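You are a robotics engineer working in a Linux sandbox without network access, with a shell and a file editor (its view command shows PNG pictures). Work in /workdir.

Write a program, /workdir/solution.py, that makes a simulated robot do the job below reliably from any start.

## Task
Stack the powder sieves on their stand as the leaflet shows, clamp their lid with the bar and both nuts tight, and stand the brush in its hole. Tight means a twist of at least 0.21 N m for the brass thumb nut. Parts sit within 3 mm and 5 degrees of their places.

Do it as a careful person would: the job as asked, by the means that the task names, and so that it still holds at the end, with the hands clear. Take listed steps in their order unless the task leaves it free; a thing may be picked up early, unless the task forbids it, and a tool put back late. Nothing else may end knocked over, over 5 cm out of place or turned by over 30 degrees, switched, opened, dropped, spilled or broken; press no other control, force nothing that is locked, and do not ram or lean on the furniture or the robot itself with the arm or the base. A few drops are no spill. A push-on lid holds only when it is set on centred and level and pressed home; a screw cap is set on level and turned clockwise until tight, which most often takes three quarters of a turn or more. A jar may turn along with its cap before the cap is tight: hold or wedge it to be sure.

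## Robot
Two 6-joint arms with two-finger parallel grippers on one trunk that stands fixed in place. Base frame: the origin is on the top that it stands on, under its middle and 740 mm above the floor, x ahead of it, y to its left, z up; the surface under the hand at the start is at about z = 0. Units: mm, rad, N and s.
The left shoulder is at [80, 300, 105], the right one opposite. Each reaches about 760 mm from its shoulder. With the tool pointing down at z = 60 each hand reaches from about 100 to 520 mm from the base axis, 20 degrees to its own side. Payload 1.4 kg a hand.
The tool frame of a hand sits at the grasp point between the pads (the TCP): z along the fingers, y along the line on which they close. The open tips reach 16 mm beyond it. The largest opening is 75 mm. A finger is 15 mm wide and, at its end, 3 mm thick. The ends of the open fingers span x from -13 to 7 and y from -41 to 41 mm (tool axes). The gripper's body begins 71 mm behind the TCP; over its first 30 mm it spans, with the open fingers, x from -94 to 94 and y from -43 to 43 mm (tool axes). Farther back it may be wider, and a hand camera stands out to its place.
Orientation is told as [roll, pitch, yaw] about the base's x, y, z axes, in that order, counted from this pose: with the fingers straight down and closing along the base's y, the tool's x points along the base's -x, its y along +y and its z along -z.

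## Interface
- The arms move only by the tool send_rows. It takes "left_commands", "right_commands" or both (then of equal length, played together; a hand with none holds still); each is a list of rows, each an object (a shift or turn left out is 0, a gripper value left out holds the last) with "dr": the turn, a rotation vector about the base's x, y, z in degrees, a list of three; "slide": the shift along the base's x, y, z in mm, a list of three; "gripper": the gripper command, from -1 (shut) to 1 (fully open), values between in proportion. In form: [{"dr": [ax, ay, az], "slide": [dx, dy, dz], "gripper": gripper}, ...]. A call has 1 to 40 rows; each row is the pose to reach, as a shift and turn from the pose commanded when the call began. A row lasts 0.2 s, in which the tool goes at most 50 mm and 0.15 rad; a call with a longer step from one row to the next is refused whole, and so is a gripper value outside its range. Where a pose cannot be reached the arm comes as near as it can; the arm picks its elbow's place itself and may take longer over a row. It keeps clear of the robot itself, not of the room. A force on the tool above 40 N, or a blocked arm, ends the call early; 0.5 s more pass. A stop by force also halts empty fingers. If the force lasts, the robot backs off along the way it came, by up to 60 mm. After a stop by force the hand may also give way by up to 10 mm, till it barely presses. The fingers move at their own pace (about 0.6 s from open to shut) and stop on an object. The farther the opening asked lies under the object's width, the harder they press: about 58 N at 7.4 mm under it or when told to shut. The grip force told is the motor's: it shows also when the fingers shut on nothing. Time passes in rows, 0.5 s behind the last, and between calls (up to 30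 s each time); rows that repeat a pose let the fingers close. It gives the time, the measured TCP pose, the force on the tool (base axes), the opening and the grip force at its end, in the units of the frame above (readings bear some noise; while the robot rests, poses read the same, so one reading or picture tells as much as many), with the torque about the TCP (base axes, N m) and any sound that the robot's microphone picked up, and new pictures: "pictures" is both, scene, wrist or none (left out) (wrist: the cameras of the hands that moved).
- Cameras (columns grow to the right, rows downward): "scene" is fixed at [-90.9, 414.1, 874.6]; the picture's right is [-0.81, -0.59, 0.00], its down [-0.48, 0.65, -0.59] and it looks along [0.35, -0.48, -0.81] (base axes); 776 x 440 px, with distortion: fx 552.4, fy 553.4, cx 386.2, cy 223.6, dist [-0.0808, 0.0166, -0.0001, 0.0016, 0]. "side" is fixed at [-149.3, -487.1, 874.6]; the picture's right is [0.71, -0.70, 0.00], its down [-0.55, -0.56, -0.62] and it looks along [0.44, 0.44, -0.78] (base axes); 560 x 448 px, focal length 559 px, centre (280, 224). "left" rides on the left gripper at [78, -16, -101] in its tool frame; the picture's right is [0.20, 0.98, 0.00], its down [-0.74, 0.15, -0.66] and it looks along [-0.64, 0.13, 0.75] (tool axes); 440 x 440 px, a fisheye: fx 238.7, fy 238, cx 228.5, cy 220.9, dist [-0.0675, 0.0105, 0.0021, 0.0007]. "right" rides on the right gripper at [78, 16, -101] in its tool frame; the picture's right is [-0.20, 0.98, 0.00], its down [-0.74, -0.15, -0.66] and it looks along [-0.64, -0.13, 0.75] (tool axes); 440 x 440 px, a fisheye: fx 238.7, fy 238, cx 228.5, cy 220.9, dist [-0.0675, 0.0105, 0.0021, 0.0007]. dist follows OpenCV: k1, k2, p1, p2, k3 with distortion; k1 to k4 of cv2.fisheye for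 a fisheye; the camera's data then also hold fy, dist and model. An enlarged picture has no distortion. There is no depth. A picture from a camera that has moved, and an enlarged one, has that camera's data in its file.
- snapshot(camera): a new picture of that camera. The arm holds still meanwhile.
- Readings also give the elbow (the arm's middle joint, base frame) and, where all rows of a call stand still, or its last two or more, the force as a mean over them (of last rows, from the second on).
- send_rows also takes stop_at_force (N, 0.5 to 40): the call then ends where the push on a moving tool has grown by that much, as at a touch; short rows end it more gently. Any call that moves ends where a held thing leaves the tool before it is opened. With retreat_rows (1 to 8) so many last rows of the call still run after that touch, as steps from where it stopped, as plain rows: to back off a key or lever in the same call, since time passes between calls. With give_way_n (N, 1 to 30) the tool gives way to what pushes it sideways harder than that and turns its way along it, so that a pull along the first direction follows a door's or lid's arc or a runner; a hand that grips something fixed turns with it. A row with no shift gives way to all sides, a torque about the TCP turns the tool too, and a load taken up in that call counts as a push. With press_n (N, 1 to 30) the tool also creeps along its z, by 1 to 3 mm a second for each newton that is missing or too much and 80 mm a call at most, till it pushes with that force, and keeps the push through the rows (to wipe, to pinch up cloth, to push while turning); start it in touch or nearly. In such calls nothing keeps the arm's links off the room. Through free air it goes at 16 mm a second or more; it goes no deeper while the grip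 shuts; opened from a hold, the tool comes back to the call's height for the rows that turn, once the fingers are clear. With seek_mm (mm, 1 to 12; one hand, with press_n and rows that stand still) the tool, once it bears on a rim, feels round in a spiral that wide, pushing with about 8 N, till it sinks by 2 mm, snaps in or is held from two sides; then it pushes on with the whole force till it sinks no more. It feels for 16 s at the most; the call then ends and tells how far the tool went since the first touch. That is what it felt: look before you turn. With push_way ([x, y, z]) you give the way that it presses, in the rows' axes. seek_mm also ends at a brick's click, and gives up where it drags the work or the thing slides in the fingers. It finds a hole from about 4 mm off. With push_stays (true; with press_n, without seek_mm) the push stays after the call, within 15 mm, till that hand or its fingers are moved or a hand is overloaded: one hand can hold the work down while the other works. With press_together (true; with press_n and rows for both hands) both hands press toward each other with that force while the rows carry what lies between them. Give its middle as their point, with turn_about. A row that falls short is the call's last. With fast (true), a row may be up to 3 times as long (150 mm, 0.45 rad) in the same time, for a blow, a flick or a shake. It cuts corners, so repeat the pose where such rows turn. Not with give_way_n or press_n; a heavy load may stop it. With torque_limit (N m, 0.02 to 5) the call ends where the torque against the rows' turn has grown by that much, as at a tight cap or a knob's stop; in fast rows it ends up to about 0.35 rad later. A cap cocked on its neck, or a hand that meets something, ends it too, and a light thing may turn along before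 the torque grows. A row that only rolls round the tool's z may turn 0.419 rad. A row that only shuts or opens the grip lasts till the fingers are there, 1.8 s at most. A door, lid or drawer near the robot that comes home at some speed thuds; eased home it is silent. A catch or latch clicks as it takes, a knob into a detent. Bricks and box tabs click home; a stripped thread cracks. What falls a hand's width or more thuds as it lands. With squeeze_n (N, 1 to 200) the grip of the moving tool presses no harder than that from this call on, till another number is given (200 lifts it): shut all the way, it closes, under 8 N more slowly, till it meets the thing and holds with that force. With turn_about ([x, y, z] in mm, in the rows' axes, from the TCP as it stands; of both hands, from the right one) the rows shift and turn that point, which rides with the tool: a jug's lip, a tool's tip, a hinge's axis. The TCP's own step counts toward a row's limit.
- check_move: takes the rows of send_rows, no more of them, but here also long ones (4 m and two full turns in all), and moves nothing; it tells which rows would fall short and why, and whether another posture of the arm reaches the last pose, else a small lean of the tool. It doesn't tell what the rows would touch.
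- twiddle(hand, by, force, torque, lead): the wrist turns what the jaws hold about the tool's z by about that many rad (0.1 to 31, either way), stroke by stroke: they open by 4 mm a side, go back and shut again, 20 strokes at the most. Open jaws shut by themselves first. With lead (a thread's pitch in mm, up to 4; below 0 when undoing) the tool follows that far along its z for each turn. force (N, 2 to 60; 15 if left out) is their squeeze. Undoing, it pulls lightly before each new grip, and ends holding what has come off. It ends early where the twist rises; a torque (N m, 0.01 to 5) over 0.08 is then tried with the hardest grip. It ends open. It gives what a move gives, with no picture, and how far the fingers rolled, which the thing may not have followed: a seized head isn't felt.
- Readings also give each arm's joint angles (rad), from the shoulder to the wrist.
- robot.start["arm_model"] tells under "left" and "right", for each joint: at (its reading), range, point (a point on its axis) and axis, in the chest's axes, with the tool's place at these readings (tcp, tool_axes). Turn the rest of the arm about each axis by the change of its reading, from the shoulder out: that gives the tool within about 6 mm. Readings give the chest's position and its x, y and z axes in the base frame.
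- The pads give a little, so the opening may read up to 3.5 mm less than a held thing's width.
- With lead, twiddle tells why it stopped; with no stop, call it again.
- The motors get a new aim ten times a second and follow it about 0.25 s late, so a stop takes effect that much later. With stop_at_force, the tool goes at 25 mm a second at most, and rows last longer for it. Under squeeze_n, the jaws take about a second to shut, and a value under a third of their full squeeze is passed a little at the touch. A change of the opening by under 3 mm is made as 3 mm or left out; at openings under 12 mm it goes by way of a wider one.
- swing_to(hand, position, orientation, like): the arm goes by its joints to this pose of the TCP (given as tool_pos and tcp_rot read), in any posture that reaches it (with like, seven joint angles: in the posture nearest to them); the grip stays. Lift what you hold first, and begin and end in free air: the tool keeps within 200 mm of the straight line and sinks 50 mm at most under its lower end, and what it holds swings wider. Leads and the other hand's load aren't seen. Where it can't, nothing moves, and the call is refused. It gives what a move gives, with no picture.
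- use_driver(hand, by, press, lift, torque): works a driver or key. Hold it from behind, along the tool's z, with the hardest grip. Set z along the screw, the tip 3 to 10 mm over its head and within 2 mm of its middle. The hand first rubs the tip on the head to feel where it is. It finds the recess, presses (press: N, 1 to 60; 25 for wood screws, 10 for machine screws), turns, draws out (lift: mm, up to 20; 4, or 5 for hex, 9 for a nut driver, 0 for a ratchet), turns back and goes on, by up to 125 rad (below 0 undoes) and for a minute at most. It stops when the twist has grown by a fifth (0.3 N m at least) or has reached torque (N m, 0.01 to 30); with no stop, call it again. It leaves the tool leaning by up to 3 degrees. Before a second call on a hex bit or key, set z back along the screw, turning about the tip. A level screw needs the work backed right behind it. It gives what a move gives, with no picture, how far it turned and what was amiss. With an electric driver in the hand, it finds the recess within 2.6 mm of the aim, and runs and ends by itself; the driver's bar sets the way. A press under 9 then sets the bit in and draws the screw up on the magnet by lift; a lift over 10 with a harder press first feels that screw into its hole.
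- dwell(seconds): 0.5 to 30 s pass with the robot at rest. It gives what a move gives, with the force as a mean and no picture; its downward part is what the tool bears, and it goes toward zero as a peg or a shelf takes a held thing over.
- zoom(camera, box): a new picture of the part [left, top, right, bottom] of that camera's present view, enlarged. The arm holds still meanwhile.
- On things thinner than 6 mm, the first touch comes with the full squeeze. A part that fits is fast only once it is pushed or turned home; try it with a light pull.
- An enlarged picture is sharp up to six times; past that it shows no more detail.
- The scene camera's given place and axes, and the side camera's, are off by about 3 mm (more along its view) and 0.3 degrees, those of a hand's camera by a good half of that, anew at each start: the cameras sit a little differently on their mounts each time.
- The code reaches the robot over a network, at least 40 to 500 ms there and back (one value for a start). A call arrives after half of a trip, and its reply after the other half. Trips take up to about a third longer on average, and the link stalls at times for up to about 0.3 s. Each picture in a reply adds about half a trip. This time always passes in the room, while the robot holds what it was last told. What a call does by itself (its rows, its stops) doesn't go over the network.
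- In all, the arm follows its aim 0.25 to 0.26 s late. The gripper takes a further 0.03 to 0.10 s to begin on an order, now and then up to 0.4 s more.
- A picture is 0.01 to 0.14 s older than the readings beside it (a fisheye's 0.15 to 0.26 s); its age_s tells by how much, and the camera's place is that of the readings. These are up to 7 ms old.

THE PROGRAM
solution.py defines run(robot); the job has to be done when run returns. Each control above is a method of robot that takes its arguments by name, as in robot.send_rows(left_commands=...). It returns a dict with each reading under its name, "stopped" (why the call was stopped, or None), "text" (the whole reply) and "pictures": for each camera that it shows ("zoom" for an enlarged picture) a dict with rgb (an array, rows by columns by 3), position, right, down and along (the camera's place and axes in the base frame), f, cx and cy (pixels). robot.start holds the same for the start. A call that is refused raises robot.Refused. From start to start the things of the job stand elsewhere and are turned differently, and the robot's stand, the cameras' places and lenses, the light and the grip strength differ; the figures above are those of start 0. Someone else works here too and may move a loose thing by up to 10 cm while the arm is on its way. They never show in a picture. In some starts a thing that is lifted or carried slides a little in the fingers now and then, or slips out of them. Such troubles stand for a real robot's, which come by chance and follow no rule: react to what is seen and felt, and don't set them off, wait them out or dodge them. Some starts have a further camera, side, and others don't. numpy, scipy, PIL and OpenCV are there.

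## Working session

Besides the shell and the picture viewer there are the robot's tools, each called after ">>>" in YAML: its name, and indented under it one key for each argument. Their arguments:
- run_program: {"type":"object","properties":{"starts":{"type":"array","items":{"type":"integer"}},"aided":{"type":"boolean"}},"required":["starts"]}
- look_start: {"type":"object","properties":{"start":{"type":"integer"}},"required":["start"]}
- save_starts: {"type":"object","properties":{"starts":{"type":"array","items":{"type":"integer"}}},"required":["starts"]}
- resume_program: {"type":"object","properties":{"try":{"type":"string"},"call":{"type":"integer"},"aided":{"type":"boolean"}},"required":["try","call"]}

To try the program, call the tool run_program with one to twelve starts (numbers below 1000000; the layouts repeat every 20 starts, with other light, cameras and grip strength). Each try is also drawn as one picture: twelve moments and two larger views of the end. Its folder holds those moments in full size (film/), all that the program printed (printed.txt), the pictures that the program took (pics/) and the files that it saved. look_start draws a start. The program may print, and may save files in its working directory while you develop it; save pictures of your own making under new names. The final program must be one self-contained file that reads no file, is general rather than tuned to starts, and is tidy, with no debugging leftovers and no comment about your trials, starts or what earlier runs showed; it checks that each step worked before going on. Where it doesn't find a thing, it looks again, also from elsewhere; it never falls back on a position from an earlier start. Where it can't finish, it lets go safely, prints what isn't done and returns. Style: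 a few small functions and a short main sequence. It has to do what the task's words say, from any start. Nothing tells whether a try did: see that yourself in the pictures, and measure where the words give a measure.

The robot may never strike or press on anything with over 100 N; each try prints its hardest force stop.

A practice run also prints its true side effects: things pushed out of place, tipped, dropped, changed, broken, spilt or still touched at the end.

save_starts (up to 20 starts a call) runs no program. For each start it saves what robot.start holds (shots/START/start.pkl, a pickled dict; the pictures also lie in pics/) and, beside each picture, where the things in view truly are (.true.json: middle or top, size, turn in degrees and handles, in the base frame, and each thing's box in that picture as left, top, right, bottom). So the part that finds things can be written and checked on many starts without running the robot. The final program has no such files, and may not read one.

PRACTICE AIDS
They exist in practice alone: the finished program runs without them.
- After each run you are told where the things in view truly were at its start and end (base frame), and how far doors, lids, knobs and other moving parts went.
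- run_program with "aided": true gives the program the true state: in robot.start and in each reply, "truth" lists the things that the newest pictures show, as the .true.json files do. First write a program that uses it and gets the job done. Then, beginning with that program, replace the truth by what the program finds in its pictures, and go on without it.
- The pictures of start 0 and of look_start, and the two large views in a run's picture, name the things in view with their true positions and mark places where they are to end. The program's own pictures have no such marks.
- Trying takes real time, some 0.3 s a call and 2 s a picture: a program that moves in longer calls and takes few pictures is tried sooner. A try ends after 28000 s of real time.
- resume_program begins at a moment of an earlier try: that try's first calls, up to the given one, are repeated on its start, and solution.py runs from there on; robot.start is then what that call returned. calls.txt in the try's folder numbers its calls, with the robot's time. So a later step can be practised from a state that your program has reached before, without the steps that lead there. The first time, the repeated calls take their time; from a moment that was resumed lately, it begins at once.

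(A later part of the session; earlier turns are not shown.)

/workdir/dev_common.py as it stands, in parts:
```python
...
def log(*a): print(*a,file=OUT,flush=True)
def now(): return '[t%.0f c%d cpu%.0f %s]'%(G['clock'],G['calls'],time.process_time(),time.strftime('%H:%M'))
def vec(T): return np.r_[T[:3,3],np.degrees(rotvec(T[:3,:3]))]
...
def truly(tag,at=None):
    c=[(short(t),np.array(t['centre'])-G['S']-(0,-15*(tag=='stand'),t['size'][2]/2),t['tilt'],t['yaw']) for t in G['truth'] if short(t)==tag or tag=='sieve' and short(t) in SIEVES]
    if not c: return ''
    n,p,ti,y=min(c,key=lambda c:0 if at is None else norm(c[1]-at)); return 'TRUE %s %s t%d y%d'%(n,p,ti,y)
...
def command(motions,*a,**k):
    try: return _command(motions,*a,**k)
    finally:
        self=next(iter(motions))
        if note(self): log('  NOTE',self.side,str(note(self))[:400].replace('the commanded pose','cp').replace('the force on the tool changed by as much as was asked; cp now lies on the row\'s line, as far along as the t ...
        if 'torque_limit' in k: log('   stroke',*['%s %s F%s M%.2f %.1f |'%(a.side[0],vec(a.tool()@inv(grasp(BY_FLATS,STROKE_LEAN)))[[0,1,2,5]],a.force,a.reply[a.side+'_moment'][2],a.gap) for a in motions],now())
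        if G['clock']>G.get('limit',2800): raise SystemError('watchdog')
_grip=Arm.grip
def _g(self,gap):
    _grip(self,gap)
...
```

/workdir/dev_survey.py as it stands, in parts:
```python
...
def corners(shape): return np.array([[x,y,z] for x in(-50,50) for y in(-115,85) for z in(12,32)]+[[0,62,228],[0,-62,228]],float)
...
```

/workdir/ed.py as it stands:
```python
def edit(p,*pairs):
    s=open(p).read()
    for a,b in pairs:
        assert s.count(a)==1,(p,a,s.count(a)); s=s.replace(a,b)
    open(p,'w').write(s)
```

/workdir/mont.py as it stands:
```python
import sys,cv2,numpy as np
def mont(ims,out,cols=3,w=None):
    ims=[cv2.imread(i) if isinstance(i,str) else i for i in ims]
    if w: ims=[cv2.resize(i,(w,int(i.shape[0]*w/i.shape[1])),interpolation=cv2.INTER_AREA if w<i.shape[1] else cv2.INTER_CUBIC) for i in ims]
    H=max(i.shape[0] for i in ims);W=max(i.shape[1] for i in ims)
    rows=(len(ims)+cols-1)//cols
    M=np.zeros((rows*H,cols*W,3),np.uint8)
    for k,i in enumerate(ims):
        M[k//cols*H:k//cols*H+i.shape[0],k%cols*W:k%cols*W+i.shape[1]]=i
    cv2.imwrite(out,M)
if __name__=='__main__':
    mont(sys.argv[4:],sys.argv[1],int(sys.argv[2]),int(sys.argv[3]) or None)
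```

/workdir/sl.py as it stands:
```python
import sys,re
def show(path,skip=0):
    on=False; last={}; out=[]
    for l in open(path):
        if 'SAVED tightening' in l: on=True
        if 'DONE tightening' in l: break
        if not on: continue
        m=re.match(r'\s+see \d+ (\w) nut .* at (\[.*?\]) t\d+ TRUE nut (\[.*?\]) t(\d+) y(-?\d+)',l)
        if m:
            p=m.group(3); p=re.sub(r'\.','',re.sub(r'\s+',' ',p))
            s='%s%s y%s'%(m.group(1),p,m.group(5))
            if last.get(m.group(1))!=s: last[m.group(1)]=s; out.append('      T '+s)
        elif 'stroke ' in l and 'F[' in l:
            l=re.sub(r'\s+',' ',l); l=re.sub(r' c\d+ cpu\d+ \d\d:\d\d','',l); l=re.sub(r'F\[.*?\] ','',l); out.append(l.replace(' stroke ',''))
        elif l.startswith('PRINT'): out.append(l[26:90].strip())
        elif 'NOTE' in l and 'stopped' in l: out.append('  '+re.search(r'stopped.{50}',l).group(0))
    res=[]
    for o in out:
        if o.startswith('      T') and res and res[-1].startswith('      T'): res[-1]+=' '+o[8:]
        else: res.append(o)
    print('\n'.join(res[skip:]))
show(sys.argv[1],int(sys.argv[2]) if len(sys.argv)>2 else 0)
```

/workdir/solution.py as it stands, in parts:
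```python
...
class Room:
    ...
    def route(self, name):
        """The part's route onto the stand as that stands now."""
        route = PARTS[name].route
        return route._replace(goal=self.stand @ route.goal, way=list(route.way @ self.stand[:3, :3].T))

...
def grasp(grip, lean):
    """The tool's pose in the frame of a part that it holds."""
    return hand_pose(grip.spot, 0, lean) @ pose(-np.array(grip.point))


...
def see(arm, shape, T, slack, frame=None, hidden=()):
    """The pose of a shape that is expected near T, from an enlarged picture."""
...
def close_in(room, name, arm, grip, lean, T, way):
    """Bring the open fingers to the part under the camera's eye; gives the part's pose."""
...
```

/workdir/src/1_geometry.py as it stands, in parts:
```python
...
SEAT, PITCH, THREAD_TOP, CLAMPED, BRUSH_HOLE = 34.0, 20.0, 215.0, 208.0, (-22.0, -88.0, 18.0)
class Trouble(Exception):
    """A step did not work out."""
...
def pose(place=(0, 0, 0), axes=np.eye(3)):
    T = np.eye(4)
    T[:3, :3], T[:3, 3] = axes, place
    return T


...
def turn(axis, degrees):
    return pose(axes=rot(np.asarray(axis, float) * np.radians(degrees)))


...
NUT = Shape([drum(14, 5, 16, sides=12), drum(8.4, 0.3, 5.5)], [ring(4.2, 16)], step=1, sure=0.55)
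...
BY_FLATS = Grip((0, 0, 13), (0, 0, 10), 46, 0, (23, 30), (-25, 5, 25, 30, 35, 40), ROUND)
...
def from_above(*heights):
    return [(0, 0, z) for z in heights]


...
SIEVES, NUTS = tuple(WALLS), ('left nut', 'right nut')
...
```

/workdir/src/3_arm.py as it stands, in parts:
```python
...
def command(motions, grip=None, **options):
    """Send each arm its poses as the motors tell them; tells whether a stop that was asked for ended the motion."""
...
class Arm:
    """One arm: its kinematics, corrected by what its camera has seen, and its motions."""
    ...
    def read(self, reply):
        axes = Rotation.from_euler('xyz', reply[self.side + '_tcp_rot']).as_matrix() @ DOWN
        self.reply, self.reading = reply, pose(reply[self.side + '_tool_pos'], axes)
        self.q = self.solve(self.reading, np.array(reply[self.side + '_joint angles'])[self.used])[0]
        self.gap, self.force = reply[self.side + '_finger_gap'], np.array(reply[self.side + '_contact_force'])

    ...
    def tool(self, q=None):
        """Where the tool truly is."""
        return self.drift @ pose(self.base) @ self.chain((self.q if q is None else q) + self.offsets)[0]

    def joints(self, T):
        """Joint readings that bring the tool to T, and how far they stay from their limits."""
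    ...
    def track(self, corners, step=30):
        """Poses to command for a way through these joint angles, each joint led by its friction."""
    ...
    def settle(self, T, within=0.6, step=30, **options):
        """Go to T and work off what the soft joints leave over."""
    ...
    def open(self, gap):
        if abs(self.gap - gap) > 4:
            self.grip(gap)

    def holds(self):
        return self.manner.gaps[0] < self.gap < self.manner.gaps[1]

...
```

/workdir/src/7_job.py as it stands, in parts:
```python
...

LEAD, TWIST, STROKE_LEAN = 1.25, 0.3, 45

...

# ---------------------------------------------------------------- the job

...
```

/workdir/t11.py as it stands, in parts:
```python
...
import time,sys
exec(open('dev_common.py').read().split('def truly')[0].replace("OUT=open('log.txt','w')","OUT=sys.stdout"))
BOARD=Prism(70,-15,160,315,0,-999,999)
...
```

```bash
cd /workdir; grep -il 'crack\|thud\|click' runs/033_start*/log.txt; for k in 6 1; do echo == $k; python3 sl.py runs/033_start$k/log.txt 16 | cut -c1-120| head -48; done
```

```text
== 6
l [ -0.6 57.8 210.1 -79. ] M0.09 25.0 | r [ -8.5 -52.4 211.8 10.7] M0.11 26.2 | [t1390] 
r [ -7.1 -52.3 212.1 10.2] M0.11 26.8 | [t1401] 
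l [ -0.8 57.8 209.7 -79. ] M0.08 24.9 | r [ -7.6 -52.5 211.4 10.5] M0.10 26.4 | [t1412] 
r [ -7.6 -52.2 211.2 10.4] M0.10 25.0 | [t1423] 
      T l[ 0 58 211] y-56 r[ -7 -52 211] y-13
l [ -1. 57.9 208.4 -78.8] M0.08 25.0 | r [ -7.5 -52.2 211.5 10.4] M0.09 25.9 | [t1440] 
l [ -0.9 57.7 208.4 -78.9] M0.11 24.9 | r [ -8.2 -51.8 211.1 10.6] M0.06 26.7 | [t1452] 
r [ -8.7 -52.1 210.1 10.1] M0.08 26.7 | [t1463] 
l [ -0.6 58.3 207.9 -78.9] M0.06 25.0 | r [ -8.9 -52.1 210.3 10.4] M0.10 25.5 | [t1474] 
      T l[ 0 58 210] y34 r[ -8 -52 210] y28
l [ -1. 58.5 208.4 -78.6] M0.11 24.9 | r [ -9.1 -52.1 209.5 10.2] M0.06 24.9 | [t1492] 
l [ -0.9 58.1 208.3 -78.6] M0.12 25.0 | r [ -8.8 -52.1 209.3 10.8] M0.10 26.1 | [t1502] 
l [ -1.1 58.2 207.8 -78.9] M0.11 25.0 | r [ -9.8 -51.9 209.3 10.1] M0.06 26.8 | [t1514] 
l [ -0.5 58.3 207.4 -79.1] M0.09 25.0 | r [ -9.7 -51.8 208.6 10.4] M0.11 26.6 | [t1526] 
      T l[ 0 58 209] y34 r[ -8 -52 209] y63
l [ -0.5 58.1 207. -78.8] M0.10 24.9 | r [ -9.9 -51.7 208.7 10.3] M0.10 25.1 | [t1540] 
l [ -0.7 58.4 206.7 -78.6] M0.12 24.9 | r [ -9.8 -51.9 208.6 10.5] M0.09 25.9 | [t1552] 
l [ -1.2 59.3 205.7 -78.4] M0.15 25.0 | r [-10. -51.6 208.5 10.1] M0.13 26.7 | [t1567] 
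  stopped in row 11 (right hand): the torque grew by the am
r [ -7.5 -52.5 208.7 39.8] M-0.30 26.7 | [t1579] 
      T l[ 0 58 208] y125 r[ -8 -52 208] y137
  stopped in row 3 (left hand): the torque grew by the amou
l [ -0.2 58. 206.7 6.8] M-0.22 25.0 | [t1590] 
  stopped in row 3 (right hand): the torque grew by the amo
r [ -7.1 -51.8 208.2 78.4] M-0.29 26.8 | [t1610] 
l [ -0.8 58.2 206.3 -76.2] M0.99 25.2 | [t1629] 
      T l[ 0 59 208] y39 r[ -9 -51 208] y125
  stopped in row 3 (right hand): the torque grew by the amo
r [ -8.2 -50. 208.1 87.9] M-0.42 26.3 | [t1644] 
l [ 1.2 60.9 207. -76.2] M0.81 26.7 | [t1662] 
  stopped in row 19 (right hand): the held thing left the t
r [-30. -40.8 204.7 14.4] M-0.03 0.0 | [t1678] 
stopped in row 19 (right hand): the held thing left the tool; t
      T l[ 0 60 208] y12 r[-13 -49 208] y99
  stopped in row 3 (right hand): the torque grew by the amo
r [-10.9 -47.6 207.3 85.6] M-0.92 26.0 | [t1780] 
  stopped in row 14 (left hand): the held thing left the to
l [ 10.1 53.9 216.7 -54.5] M0.03 0.0 | [t1809] 
stopped in row 14 (left hand): the held thing left the tool; th
      T l[ 0 62 208] y10 r[-17 -47 208] y98
r [-25.4 -47.8 207.4 15.9] M1.11 25.8 | [t1903] 
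r [-22.6 -46.8 208. 14.8] M1.02 25.8 | [t1918] 
  stopped in row 3 (left hand): the torque grew by the amou
l [ 0.6 59.4 205.9 7.1] M-0.60 26.8 | r [-25.3 -46.1 207.4 91.1] M-0.23 26.9 | [t1930] 
      T l[ -1 59 208] y5 r[-28 -47 208] y89
a part is not where it was expected [t1932 c1290 cpu167 02:52]
  stopped in row 3 (right hand): the torque grew by the amo
r [-25.9 -47. 207.9 86.8] M-0.67 26.8 | [t2029] 
== 1
l [ 0.5 55.7 210.8 -89.1] M0.11 24.9 | r [ -0.3 -55.7 212.1 1. ] M0.09 24.9 | [t1378] 
l [ 0.5 54.9 210.3 -89.3] M0.09 24.9 | r [ -0.7 -55.4 212. 0.6] M0.09 24.9 | [t1390] 
l [ 1. 55.2 210.5 -89.1] M0.14 24.9 | r [ -0.9 -55.6 211.3 1. ] M0.10 24.9 | [t1401] 
l [ 1.1 55. 210.5 -89.3] M0.09 24.9 | r [ -1.2 -55.2 210.3 0.5] M0.11 24.9 | [t1412] 
      T l[ 0 55 210] y-112 r[ 0 -55 210] y24
l [ 1.2 55. 209.3 -88.9] M0.10 24.9 | r [ 0. -55.6 210.3 0.9] M0.08 24.9 | [t1427] 
l [ 1.1 55.5 209.6 -89.1] M0.09 24.9 | r [ -0.3 -55.5 210.6 0.6] M0.12 24.9 | [t1438] 
l [ 1. 55.9 208.7 -89.4] M0.13 24.9 | r [ -0. -55.5 210.7 0.7] M0.10 24.9 | [t1450] 
l [ 0.9 55.4 208.7 -89.1] M0.10 24.9 | r [ -0.9 -55.3 210.1 0.5] M0.09 24.9 | [t1462] 
      T l[ 0 55 209] y-111 r[ 0 -55 209] y23
l [ 0.4 55.6 208.5 -89.4] M0.12 24.9 | r [ -1.3 -55.4 209.5 1.1] M0.13 24.9 | [t1476] 
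l [ 0.8 56.2 207.7 -89.4] M0.11 24.9 | r [ -1.1 -55.2 208.6 1. ] M0.12 24.9 | [t1488] 
l [ 1.1 55.2 207.9 -89.7] M0.07 24.9 | r [ -1. -55.4 209.2 1. ] M0.14 24.9 | [t1500] 
l [ 1.1 55.4 207.6 -89.2] M0.15 24.9 | r [ -1.4 -55.3 208.5 0.8] M0.12 24.9 | [t1511] 
      T l[ 0 55 208] y-112 r[ 0 -55 208] y24
  stopped in row 6 (left hand): the torque grew by the amou
l [ -0.1 55.2 207.3 -28.1] M-0.14 24.9 | r [ -0.1 -56.7 207.3 61.7] M-0.21 24.9 | [t1525] 
      T l[ 0 55 208] y-140 r[ 0 -55 208] y-4
  stopped in row 3 (left hand): the torque grew by the amou
l [ 0.8 55.6 208.9 -6.5] M-0.32 26.6 | [t1534] 
r [ -6.7 -56.8 207.1 4.4] M0.93 26.9 | [t1548] 
l [ 1. 58.7 206.6 -85.7] M0.94 24.9 | [t1561] 
      T l[ -1 54 208] y164 r[ -7 -56 208] y-86
r [ -5.2 -57.5 208.2 5.4] M0.97 25.5 | [t1576] 
  stopped in row 18 (left hand): the held thing left the to
l [ -4.6 72.7 197.7 -83.4] M-0.03 0.0 | [t1589] 
stopped in row 18 (left hand): the held thing left the tool; th
      T l[ -1 52 208] y158 r[-16 -57 208] y-95
  stopped in row 3 (left hand): the torque grew by the amou
l [ -1.6 51.2 207.4 -1.4] M-0.32 24.9 | r [-17. -58.1 205.9 90.1] M-0.43 26.6 | [t1686] 
      T r[-17 -57 208] y-95
  stopped in row 3 (left hand): the torque grew by the amou
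l [ -1.6 51.2 207.8 -1.6] M-0.27 25.2 | [t1706] 
  stopped in row 2 (right hand): the torque grew by the amo
r [-16.8 -57.2 205.6 88.1] M-0.65 26.9 | [t1719] 
  stopped in row 2 (left hand): the torque grew by the amou
l [ -3.1 51.4 207.2 -1.7] M-0.37 25.2 | [t1734] 
r [-16.1 -57.9 208.6 5.2] M1.15 25.2 | [t1757] 
l [ 2.4 54.3 207.5 -88.1] M0.42 26.0 | [t1772] 
r [-22.1 -54.7 207. 3.8] M0.32 24.9 | [t1785] 
      T l[ -2 53 208] y151 r[-30 -54 208] y-109
a part is not where it was expected [t1787 c1186 cpu154 02:50]
  stopped in row 2 (right hand): the torque grew by the amo
l [ -3.4 53. 206.1 0.2] M-0.07 25.8 | r [-29.1 -54.4 206.7 89.4] M-0.12 25.5 | [t1874] 
      T l[ -1 52 208] y151
  stopped in row 5 (left hand): the torque grew by the amou
l [ -2.6 52.5 207.4 -10.3] M-0.19 25.2 | [t1885] 
r [-31.2 -53.2 207.8 1.6] M0.42 24.9 | [t1900] 
```

```bash
cd /workdir; for k in 5; do echo == $k; python3 sl.py runs/033_start$k/log.txt 38 | cut -c1-120| head -40; grep -n 'fused\|DONE' runs/033_start$k/log.txt | grep -B1 DONE | grep fused | cut -c1-130; done;  for k in 11; do echo == $k; python3 sl.py runs/033_start$k/log.txt 20 | cut -c1-120| head -44; done
```

```text
== 5
r [-46.2 -44.1 209.2 4.6] M0.81 26.6 | [t1527] 
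the grip missed the nut [t1542 c1194 cpu167 02:46]
      T l[ -4 56 210] y45 r[-53 -43 209] y-4
r [-54.3 -42.8 209. 6.4] M0.08 26.7 | [t1625] 
l [ -5.5 56.8 207.3 -89.5] M0.05 26.8 | r [-54. -42.6 210.3 6.4] M0.08 26.8 | [t1636] 
l [ -4.5 58.6 207.3 -89.1] M0.04 26.8 | r [-57.3 -38.4 208.6 8. ] M0.12 26.7 | [t1649] 
  stopped in row 17 (right hand): the force on the tool pas
r [-73.6 -51.1 206.1 24.2] M-0.04 0.0 | [t1660] 
stopped in row 17 (right hand): the force on the tool passed it
      T l[ -3 57 209] y-133 r[-53 -41 208] y92
r [-63.5 -35.6 208.4 9.9] M1.03 25.6 | [t1735] 
the grip missed the nut [t1750 c1344 cpu176 02:51]
      T l[ -5 54 209] y-134 r[-70 -35 208] y85
  stopped in row 3 (right hand): the torque grew by the amo
r [-68.2 -31.7 210.6 86.6] M-0.05 26.8 | [t1822] 
      T r[-70 -35 208] y87
  stopped in row 3 (left hand): the torque grew by the amou
l [ -7.6 54.3 209.2 0.2] M-0.05 27.0 | [t1838] 
  stopped in row 4 (right hand): the torque grew by the amo
r [-69.6 -34.4 209.6 85.3] M-0.09 26.8 | [t1847] 
l [ -6.8 55.5 206.6 -89.6] M0.13 26.8 | [t1868] 
      T l[ -5 54 209] y138 r[-70 -35 208] y85
  stopped in row 3 (right hand): the torque grew by the amo
r [-68.3 -34. 208.2 86.9] M-0.09 26.8 | [t1876] 
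l [ -6.9 54.5 206.6 -90.2] M0.07 26.8 | [t1890] 
  stopped in row 3 (right hand): the torque grew by the amo
r [-68.4 -33.7 211.2 85.3] M-0.08 27.0 | [t1896] 
      T l[ -5 54 209] y49 r[-70 -35 208] y86
l [ -6.6 55.4 207. -89.8] M0.08 26.7 | [t1914] 
  stopped in row 3 (right hand): the torque grew by the amo
r [-69.5 -36. 209. 85.5] M-0.07 26.8 | [t1918] 
l [ -6.9 55.9 206.3 -89.7] M0.09 26.6 | [t1930] 
      T l[ -5 54 208] y-127 r[-70 -35 208] y87
  stopped in row 4 (right hand): the torque grew by the amo
r [-68.6 -34. 210. 84.3] M-0.06 26.8 | [t1942] 
  stopped in row 4 (left hand): the torque grew by the amou
l [ -6.8 53.7 207.5 -4. ] M-0.10 26.6 | [t1954] 
  stopped in row 3 (right hand): the torque grew by the amo
r [-69.3 -35.2 209.5 86.2] M-0.08 26.8 | [t1967] 
      T l[ -5 54 208] y-131 r[-70 -35 208] y85
88:  fused [ 0.7 -0.  32.6  0.1 -0.1  0.2] TRUE pan [ 1.  0. 34.] t0 y-70 F [ 0.4 -0.3  1.6]
118:  fused [ 1.  -0.3 52.7 -0.2 -0.3 -0.2] TRUE white [ 1.  0. 55.] t1 y147 F [ 1.1 -0.1  1.4]
148:  fused [ 0.5 -1.2 72.6 -0.4  0.1  0.3] TRUE blue [ 1. -1. 74.] t1 y107 F [3.3 6.1 4.6]
178:  fused [-0.3  0.3 92.6  0.   0.1 -0. ] TRUE yellow [ 0.  0. 94.] t0 y-100 F [ 2.7 -2.1  4.4]
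208:  fused [  0.7   0.1 112.3   0.   -0.    0.1] TRUE green [  1.   0. 114.] t0 y-44 F [ 2.3 -3.5  2.9]
253:  fused [  0.7   0.8 133.7   0.3  -0.1  59.8] TRUE red [  1.   1. 135.] t0 y-35 F [-2.7 -3.4 -3.6]
283:  fused [  1.7  -0.3 153.2   0.1   0.2 -59.9] TRUE black [  0.  -1. 154.] t1 y112 F [ 2.5 -2.3  5.9]
313:  fused [ -0.5  -0.2 172.7  -0.    0.3 -45. ] TRUE lid [  0.   0. 174.] t0 y2 F [ 2.  -3.4  2. ]
343:  fused [ -0.7  -1.2 198.7  -0.2   0.1 -90.3] TRUE bar [  0.  -1. 201.] t0 y-90 F [ 2.8 -1.3  4.6]
373:  fused [ -0.1  55.1 213.9  -0.1  -0.1 -45.2] TRUE nut [  0.  55. 215.] t0 y180 F [ 1.  -0.8  4.8]
404:  fused [  0.2 -55.5 213.1   0.2  -0.5  74.5] TRUE nut [  0. -55. 215.] t0 y119 F [3.4 3.1 4.7]
1078:  fused [-106.3  -47.8   13.2   -0.9    0.2   38.5] TRUE brush [-106.   -48.    18.5] t1 y-97 F [-0.3 -1.3  3.7]
== 11
      T l[ 0 55 210] y-21 r[ -1 -55 210] y-155
l [ 0.2 57.5 206.8 -89.2] M0.13 24.9 | r [ -0.4 -56.3 210. 1.3] M0.09 24.9 | [t1474] 
l [ -0.4 56.5 207.5 -88.8] M0.14 24.9 | r [ -0.8 -56.4 210.1 1.2] M0.09 24.9 | [t1486] 
l [ -0.6 56.8 207.7 -89. ] M0.15 24.9 | r [ -0.6 -56.4 209.6 1.5] M0.09 24.9 | [t1498] 
l [ -0.3 55.8 207.6 -88.9] M0.10 24.9 | r [ -1.3 -56.5 209.5 1.6] M0.09 24.9 | [t1509] 
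      T l[ 0 55 209] y-21 r[ -1 -55 209] y-155
l [ -0.7 55.9 207.5 -89. ] M0.12 24.9 | r [ -0.3 -56.4 209.5 1.5] M0.12 24.9 | [t1522] 
l [ -0.9 55.7 207.1 -88.9] M0.12 24.9 | r [ -0.6 -56.4 208.6 1.5] M0.10 24.9 | [t1533] 
l [ 0.2 56.1 205.5 -88.9] M0.12 24.9 | r [ -1.3 -56.3 207.7 1.1] M0.07 24.9 | [t1545] 
l [ -0.3 55.5 206.1 -88.9] M0.12 24.9 | r [ -0.9 -56.3 207.7 1.6] M0.10 24.9 | [t1558] 
      T l[ 0 55 208] y-21 r[ -1 -55 208] y-155
  stopped in row 8 (right hand): the torque grew by the amo
l [ -1.8 55.7 207.4 -36.8] M-0.16 24.9 | r [ 0.6 -57.1 206.7 52.7] M-0.30 24.9 | [t1572] 
      T l[ 0 55 208] y-58 r[ -1 -55 208] y167
l [ 0.3 56.4 204.2 -83.8] M1.06 26.1 | [t1584] 
r [ -4.2 -58.2 207.5 5.3] M1.05 25.8 | [t1597] 
  stopped in row 3 (left hand): the torque grew by the amou
l [ -4.2 51.5 206.1 -2. ] M-0.05 26.4 | [t1617] 
      T l[ -1 52 208] y-148 r[-12 -57 208] y123
a part is not where it was expected [t1618 c1178 cpu165 02:46]
  stopped in row 2 (left hand): the torque grew by the amou
l [ -1.6 51.8 207. -1.2] M-0.28 26.1 | r [-12.2 -59.1 204.8 90. ] M-0.13 26.1 | [t1719] 
      T l[ -1 52 208] y-149 r[-13 -57 208] y122
  stopped in row 18 (left hand): the held thing left the to
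l [ -5.9 72.4 195.8 -87.8] M-0.07 0.0 | [t1741] 
stopped in row 18 (left hand): the held thing left the tool; th
      T l[ -1 52 208] y-150
  stopped in row 3 (left hand): the torque grew by the amou
l [ -3.7 52.2 205.7 -1.7] M-0.21 25.8 | r [-16. -58.4 206.4 88.9] M-0.24 26.1 | [t1816] 
      T l[ -1 53 208] y-153 r[-18 -56 208] y120
  stopped in row 3 (left hand): the torque grew by the amou
l [ -1.1 52.3 208.4 0.8] M-0.06 25.5 | [t1825] 
  stopped in row 2 (right hand): the torque grew by the amo
r [-16.5 -56.6 206.7 89.2] M-0.14 25.8 | [t1834] 
l [ -0. 56.5 206.3 -86.5] M0.63 24.9 | [t1845] 
      T l[ -1 53 208] y-154 r[-18 -56 208] y119
  stopped in row 18 (right hand): the held thing left the t
r [ -5.6 -49.4 215.2 8.1] M0.07 0.0 | [t1857] 
stopped in row 18 (right hand): the held thing left the tool; t
      T l[ -1 51 208] y-156 r[-23 -56 208] y116
  stopped in row 3 (right hand): the torque grew by the amo
l [ -3.3 51.4 207.5 1.1] M0.14 24.9 | r [-21.7 -57.4 205.7 89.5] M-0.05 25.5 | [t1943] 
  stopped in row 2 (left hand): the torque grew by the amou
l [ -3.5 50.9 205.9 -1.5] M-0.18 25.2 | [t1955] 
```

```bash
cd /workdir; d=runs/033_start5; python3 mont.py /tmp/m.png 4 380 $d/o283_*.jpg $d/o284_*.jpg $d/o286_*.jpg $d/o288_*.jpg $d/o291_*.jpg $d/o300_*.jpg $d/o302_*.jpg $d/o310_*.jpg $d/o312_*.jpg $d/o315_*.jpg $d/o320_*.jpg $d/o322_*.jpg; ls $d/film; grep -n "^ *10[0-3][0-9]" $d/calls.txt | cut -c1-200 | head -40
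```

```text
00_0s.png
01_56s.png
02_143s.png
03_224s.png
04_350s.png
05_548s.png
06_842s.png
07_1037s.png
08_1284s.png
09_1581s.png
10_2161s.png
11_2423s.png
1000:1000 1264.1 s send_rows
1001:1001 1268.4 s send_rows
1002:1002 1269.4 s send_rows
1003:1003 1273.4 s send_rows
1004:1004 1274.4 s send_rows
1005:1005 1278.4 s send_rows
1006:1006 1279.5 s send_rows
1007:1007 1283.5 s send_rows
1008:1008 1284.5 s send_rows
1009:1009 1284.6 s zoom
1010:1010 1285.0 s zoom
1011:1011 1289.5 s send_rows
1012:1012 1289.6 s zoom
1013:1013 1290.1 s zoom
1014:1014 1291.6 s send_rows
1015:1015 1292.6 s send_rows
1016:1016 1293.6 s send_rows
1017:1017 1294.6 s send_rows
1018:1018 1297.8 s send_rows
1019:1019 1299.2 s send_rows
1020:1020 1302.5 s send_rows
1021:1021 1303.5 s send_rows
1022:1022 1304.5 s send_rows
1023:1023 1305.5 s send_rows
1024:1024 1306.5 s send_rows
1025:1025 1312.3 s send_rows
1026:1026 1313.3 s send_rows
1027:1027 1317.6 s send_rows
1028:1028 1319.0 s send_rows
1029:1029 1320.2 s send_rows
1030:1030 1321.4 s send_rows
1031:1031 1322.6 s send_rows
1032:1032 1323.8 s send_rows
1033:1033 1325.0 s send_rows
1034:1034 1326.5 s send_rows
1035:1035 1327.9 s send_rows
1036:1036 1331.2 s send_rows
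1037:1037 1332.5 s send_rows
1038:1038 1335.6 s send_rows
1039:1039 1335.7 s check_move
```

View /tmp/m.png

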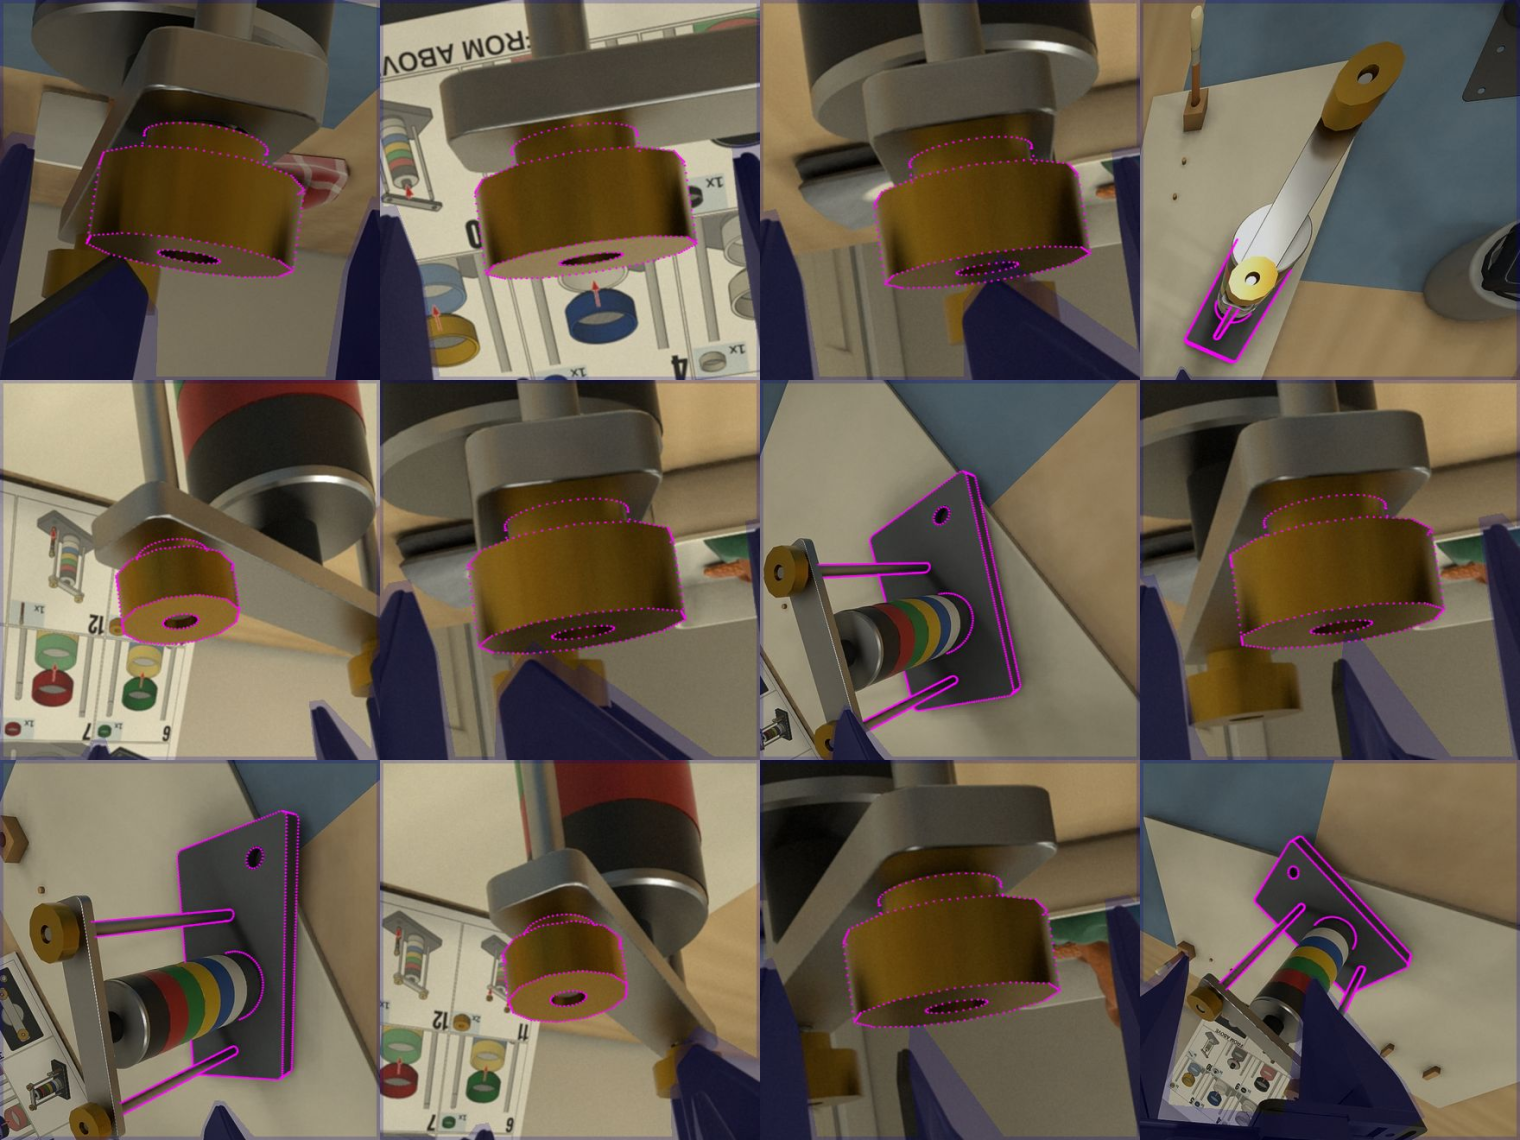

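```bash
cd /workdir; mkdir -p bak/src_033; cp src/*.py bak/src_033/
python3 - <<'E'
s=open('src/7_job.py').read()
a=s.index('LEAD, TWIST'); b=s.index('# ---------------------------------------------------------------- the job')
new='''LEAD, STROKE_LEAN = 1.25, 45
TIGHT = 0.42  # N m as read, of which the joints' friction makes up to 0.15


class Turner:
    """A hand at a nut. Its stroke runs clockwise from share 0 to 1, and it knows the nut's place from both ends."""

    def __init__(self, room, arm, name):
        self.arm, self.hand = arm, grasp(BY_FLATS, STROKE_LEAN)
        goal, yaws, arm.drift = pose(room.route(name).goal[:3, 3]), np.arange(-90, 11, 5) * arm.sign, pose()
        yaws = yaws[arm.joints([goal @ turn(Z, yaw) @ self.hand for yaw in yaws])[1] > 0.07][:19]
        self.yaws = np.array([yaws.max(), yaws.min()])
        nut = close_in(room, name, arm, BY_FLATS, STROKE_LEAN, goal @ turn(Z, yaws.mean()), from_above(35, 18))
        self.places = np.array([nut[:3, 3]] * 2)

    def share(self):
        T = self.arm.tool() @ inv(self.hand)
        return np.interp(-np.degrees(np.arctan2(T[1, 0], T[0, 0])), -self.yaws, (0, 1))

    def nut(self, share):
        weights = np.array([1 - share, share])
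        return pose(weights @ self.places) @ turn(Z, weights @ self.yaws)

    def arc(self, share):
        """Poses to command for a swing round the nut."""
        shares = np.linspace(self.share(), share, 2 + int(4.5 * abs(share - self.share())))[1:]
        return self.arm.track(self.arm.joints([self.nut(k) @ self.hand for k in shares])[0])


def swing_open(turners, share):
    """Open the fingers and bring the hands to this share of their strokes."""
    command({turner.arm: [turner.arm.aim] for turner in turners}, BY_FLATS.free)
    command({turner.arm: turner.arc(share) for turner in turners})
    for turner in turners:
        if norm((turner.nut(share) @ turner.hand - turner.arm.tool())[:3, 3]) > 2:
            turner.arm.settle(turner.nut(share) @ turner.hand, 1.5)


def stroke(turners, loose):
    """Grip both nuts, so that the stand stays, and turn the loose ones step by step; gives those that are still loose."""
    swing_open(turners, 0)
    command({turner.arm: [turner.arm.aim] for turner in turners}, 0)
    if not all(turner.arm.holds() for turner in turners):
        raise Trouble('the grip missed the nut')
    for share in np.linspace(0, 1, 7)[1:]:
        command({turner.arm: turner.arc(share) for turner in loose})
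        for turner in loose:
            turner.places[:, 2] -= LEAD * np.ptp(turner.yaws) / 360 / 6
        loose = [turner for turner in loose if turner.arm.moment[2] < TIGHT]
        if not loose:
            break
    return loose


def tighten(room, _):
    """Run the nuts down together, so that the bar stays level, till one and the same stroke finds both tight."""
    turners = loose = [Turner(room, arm, name) for arm, name in zip(room.arms, NUTS)]
    for end in (1, 0):
        swing_open(turners, end)
        for turner in turners:
            turner.places[end] = see(turner.arm, NUT, turner.nut(end), (2, 2, 2, 0.02, 0.02, 0.15))[:3, 3]
    for _ in range(34):
        turning = loose or turners
        loose = stroke(turners, turning)
        if turning == turners and not loose:
            break
    swing_open(turners, 0.5)
    return turning == turners and not loose and np.mean([turner.places for turner in turners], (0, 1))[2] < CLAMPED + 3


'''
open('src/7_job.py','w').write(s[:a]+new+s[b:])
from ed import edit
edit('src/3_arm.py',("self.gap, self.force = reply[self.side + '_finger_gap'], np.array(reply[self.side + '_contact_force'])","self.gap, self.moment = reply[self.side + '_finger_gap'], reply[self.side + '_moment']"))
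d=open('dev_common.py').read()
d=d.replace("""        if 'torque_limit' in k: log('   stroke',*['%s %s F%s M%.2f %.1f |'%(a.side[0],vec(a.tool()@inv(grasp(BY_FLATS,STROKE_LEAN)))[[0,1,2,5]],a.force,a.reply[a.side+'_moment'][2],a.gap) for a in motions],now())
""","""        if __import__('sys')._getframe(1).f_code.co_name=='stroke':
            log('   step' if not a else '   shut',*['%s %s F%s M%.2f %.1f |'%(m.side[0],vec(m.tool()@inv(grasp(BY_FLATS,STROKE_LEAN)))[[0,1,2,5]],m.force,m.moment[2],m.gap) for m in G['room'].arms],now())
            if not a and G['truth'] and (max(m.moment[2] for m in motions)>0.22 or G['calls']-G.get('peek',0)>40):
                G['peek']=G['calls']; self.robot.zoom(camera='scene',box=[0,0,776,440]); log('    peek',truly('nut',np.array([0,55,210])),truly('nut',np.array([0,-55,210])),truly('stand'),truly('bar'))
""")
d=d.replace("_grip=Arm.grip\n","Arm.force=property(lambda s:np.array(s.reply[s.side+'_contact_force']))\n_grip=Arm.grip\n")
open('dev_common.py','w').write(d)
E
grep -n "\.force\|CLAMPED" src/*.py; ./build.sh dev_common.py; python3 -m pyflakes solution.py 2>/dev/null | head; python3 -c "import solution"; sed -n 1,98p src/1_geometry.py
```

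```text
src/1_geometry.py:23:SEAT, PITCH, THREAD_TOP, CLAMPED, BRUSH_HOLE = 34.0, 20.0, 215.0, 208.0, (-22.0, -88.0, 18.0)
src/7_job.py:72:    return turning == turners and not loose and np.mean([turner.places for turner in turners], (0, 1))[2] < CLAMPED + 3
1375 solution.py
"""Stack the powder sieves, clamp their lid with the bar and both nuts, and stand the brush in its hole.

Places are given in the stand's frame: the origin lies on the table under the seat, y runs along the two
rods and z is up. Each arm learns its joint errors from its camera's views of the stand, and each grasp
and placement is measured with that camera just before it is made.
"""
from collections import ChainMap, namedtuple
from contextlib import suppress
from functools import lru_cache
from itertools import islice, permutations, product

import cv2
import numpy as np
from numpy.linalg import inv, norm
from scipy.optimize import least_squares, linear_sum_assignment
from scipy.spatial import cKDTree
from scipy.spatial.transform import Rotation

X, Y, Z = np.eye(3)
CHANCE = np.random.default_rng(0)
DOWN = np.diag([-1.0, 1.0, -1.0])
BOARD_TOP, PLATE_TOP, ROD_TOP, RODS = 12.0, 32.0, 223.0, (55.0, -55.0)
SEAT, PITCH, THREAD_TOP, CLAMPED, BRUSH_HOLE = 34.0, 20.0, 215.0, 208.0, (-22.0, -88.0, 18.0)


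class Trouble(Exception):
    """A step did not work out."""


class NoWay(Trouble):
    """A move cannot be made, and was not begun."""


# ---------------------------------------------------------------- geometry

def pose(place=(0, 0, 0), axes=np.eye(3)):
    T = np.eye(4)
    T[:3, :3], T[:3, 3] = axes, place
    return T


def rot(vector):
    return Rotation.from_rotvec(vector).as_matrix()


def rotvec(axes):
    return Rotation.from_matrix(np.reshape(axes, (-1, 3, 3))).as_rotvec().reshape(np.shape(axes)[:-1])


def turn(axis, degrees):
    return pose(axes=rot(np.asarray(axis, float) * np.radians(degrees)))


def moved(x):
    return pose(x[:3], rot(x[3:]))


def lift(height):
    return pose(Z * height)


def apply(T, points):
    return np.asarray(points, float) @ T[:3, :3].T + T[:3, 3]


def unit(v):
    return v / np.maximum(norm(v, axis=-1, keepdims=True), 1e-9)


def difference(A, B):
    """The shift and turn that lead from pose B to pose A."""
    return np.concatenate([A[..., :3, 3] - B[..., :3, 3],
                           rotvec(A[..., :3, :3] @ np.swapaxes(B[..., :3, :3], -1, -2))], -1)


def tilt(T):
    return np.degrees(np.arccos(np.clip(T[2, 2], -1, 1)))


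def hand_pose(place, yaw, lean):
    """A tool pose; with a positive lean the fingers point away from the camera's side."""
    return pose(place) @ turn(Z, yaw) @ turn(Y, -lean) @ pose(axes=DOWN)


def path(corners, step):
    """Evenly spaced points along a line through the corners, and its direction at each."""
    corners = np.array(corners, float)
    lengths = np.r_[0, np.cumsum(norm(np.diff(corners, axis=0), axis=1))]
    at = np.linspace(0, lengths[-1], 2 * max(len(corners) // 4 + 2, int(lengths[-1] / step)) + 1)
    points = np.stack([np.interp(at, lengths, c) for c in corners.T], 1)
    return points[1::2], unit(points[2::2] - points[:-2:2])


def bearings(degrees):
    return np.c_[np.cos(np.radians(degrees)), np.sin(np.radians(degrees))]


class Prism(namedtuple('Prism', 'x y a b r foot top sides', defaults=[64])):
```

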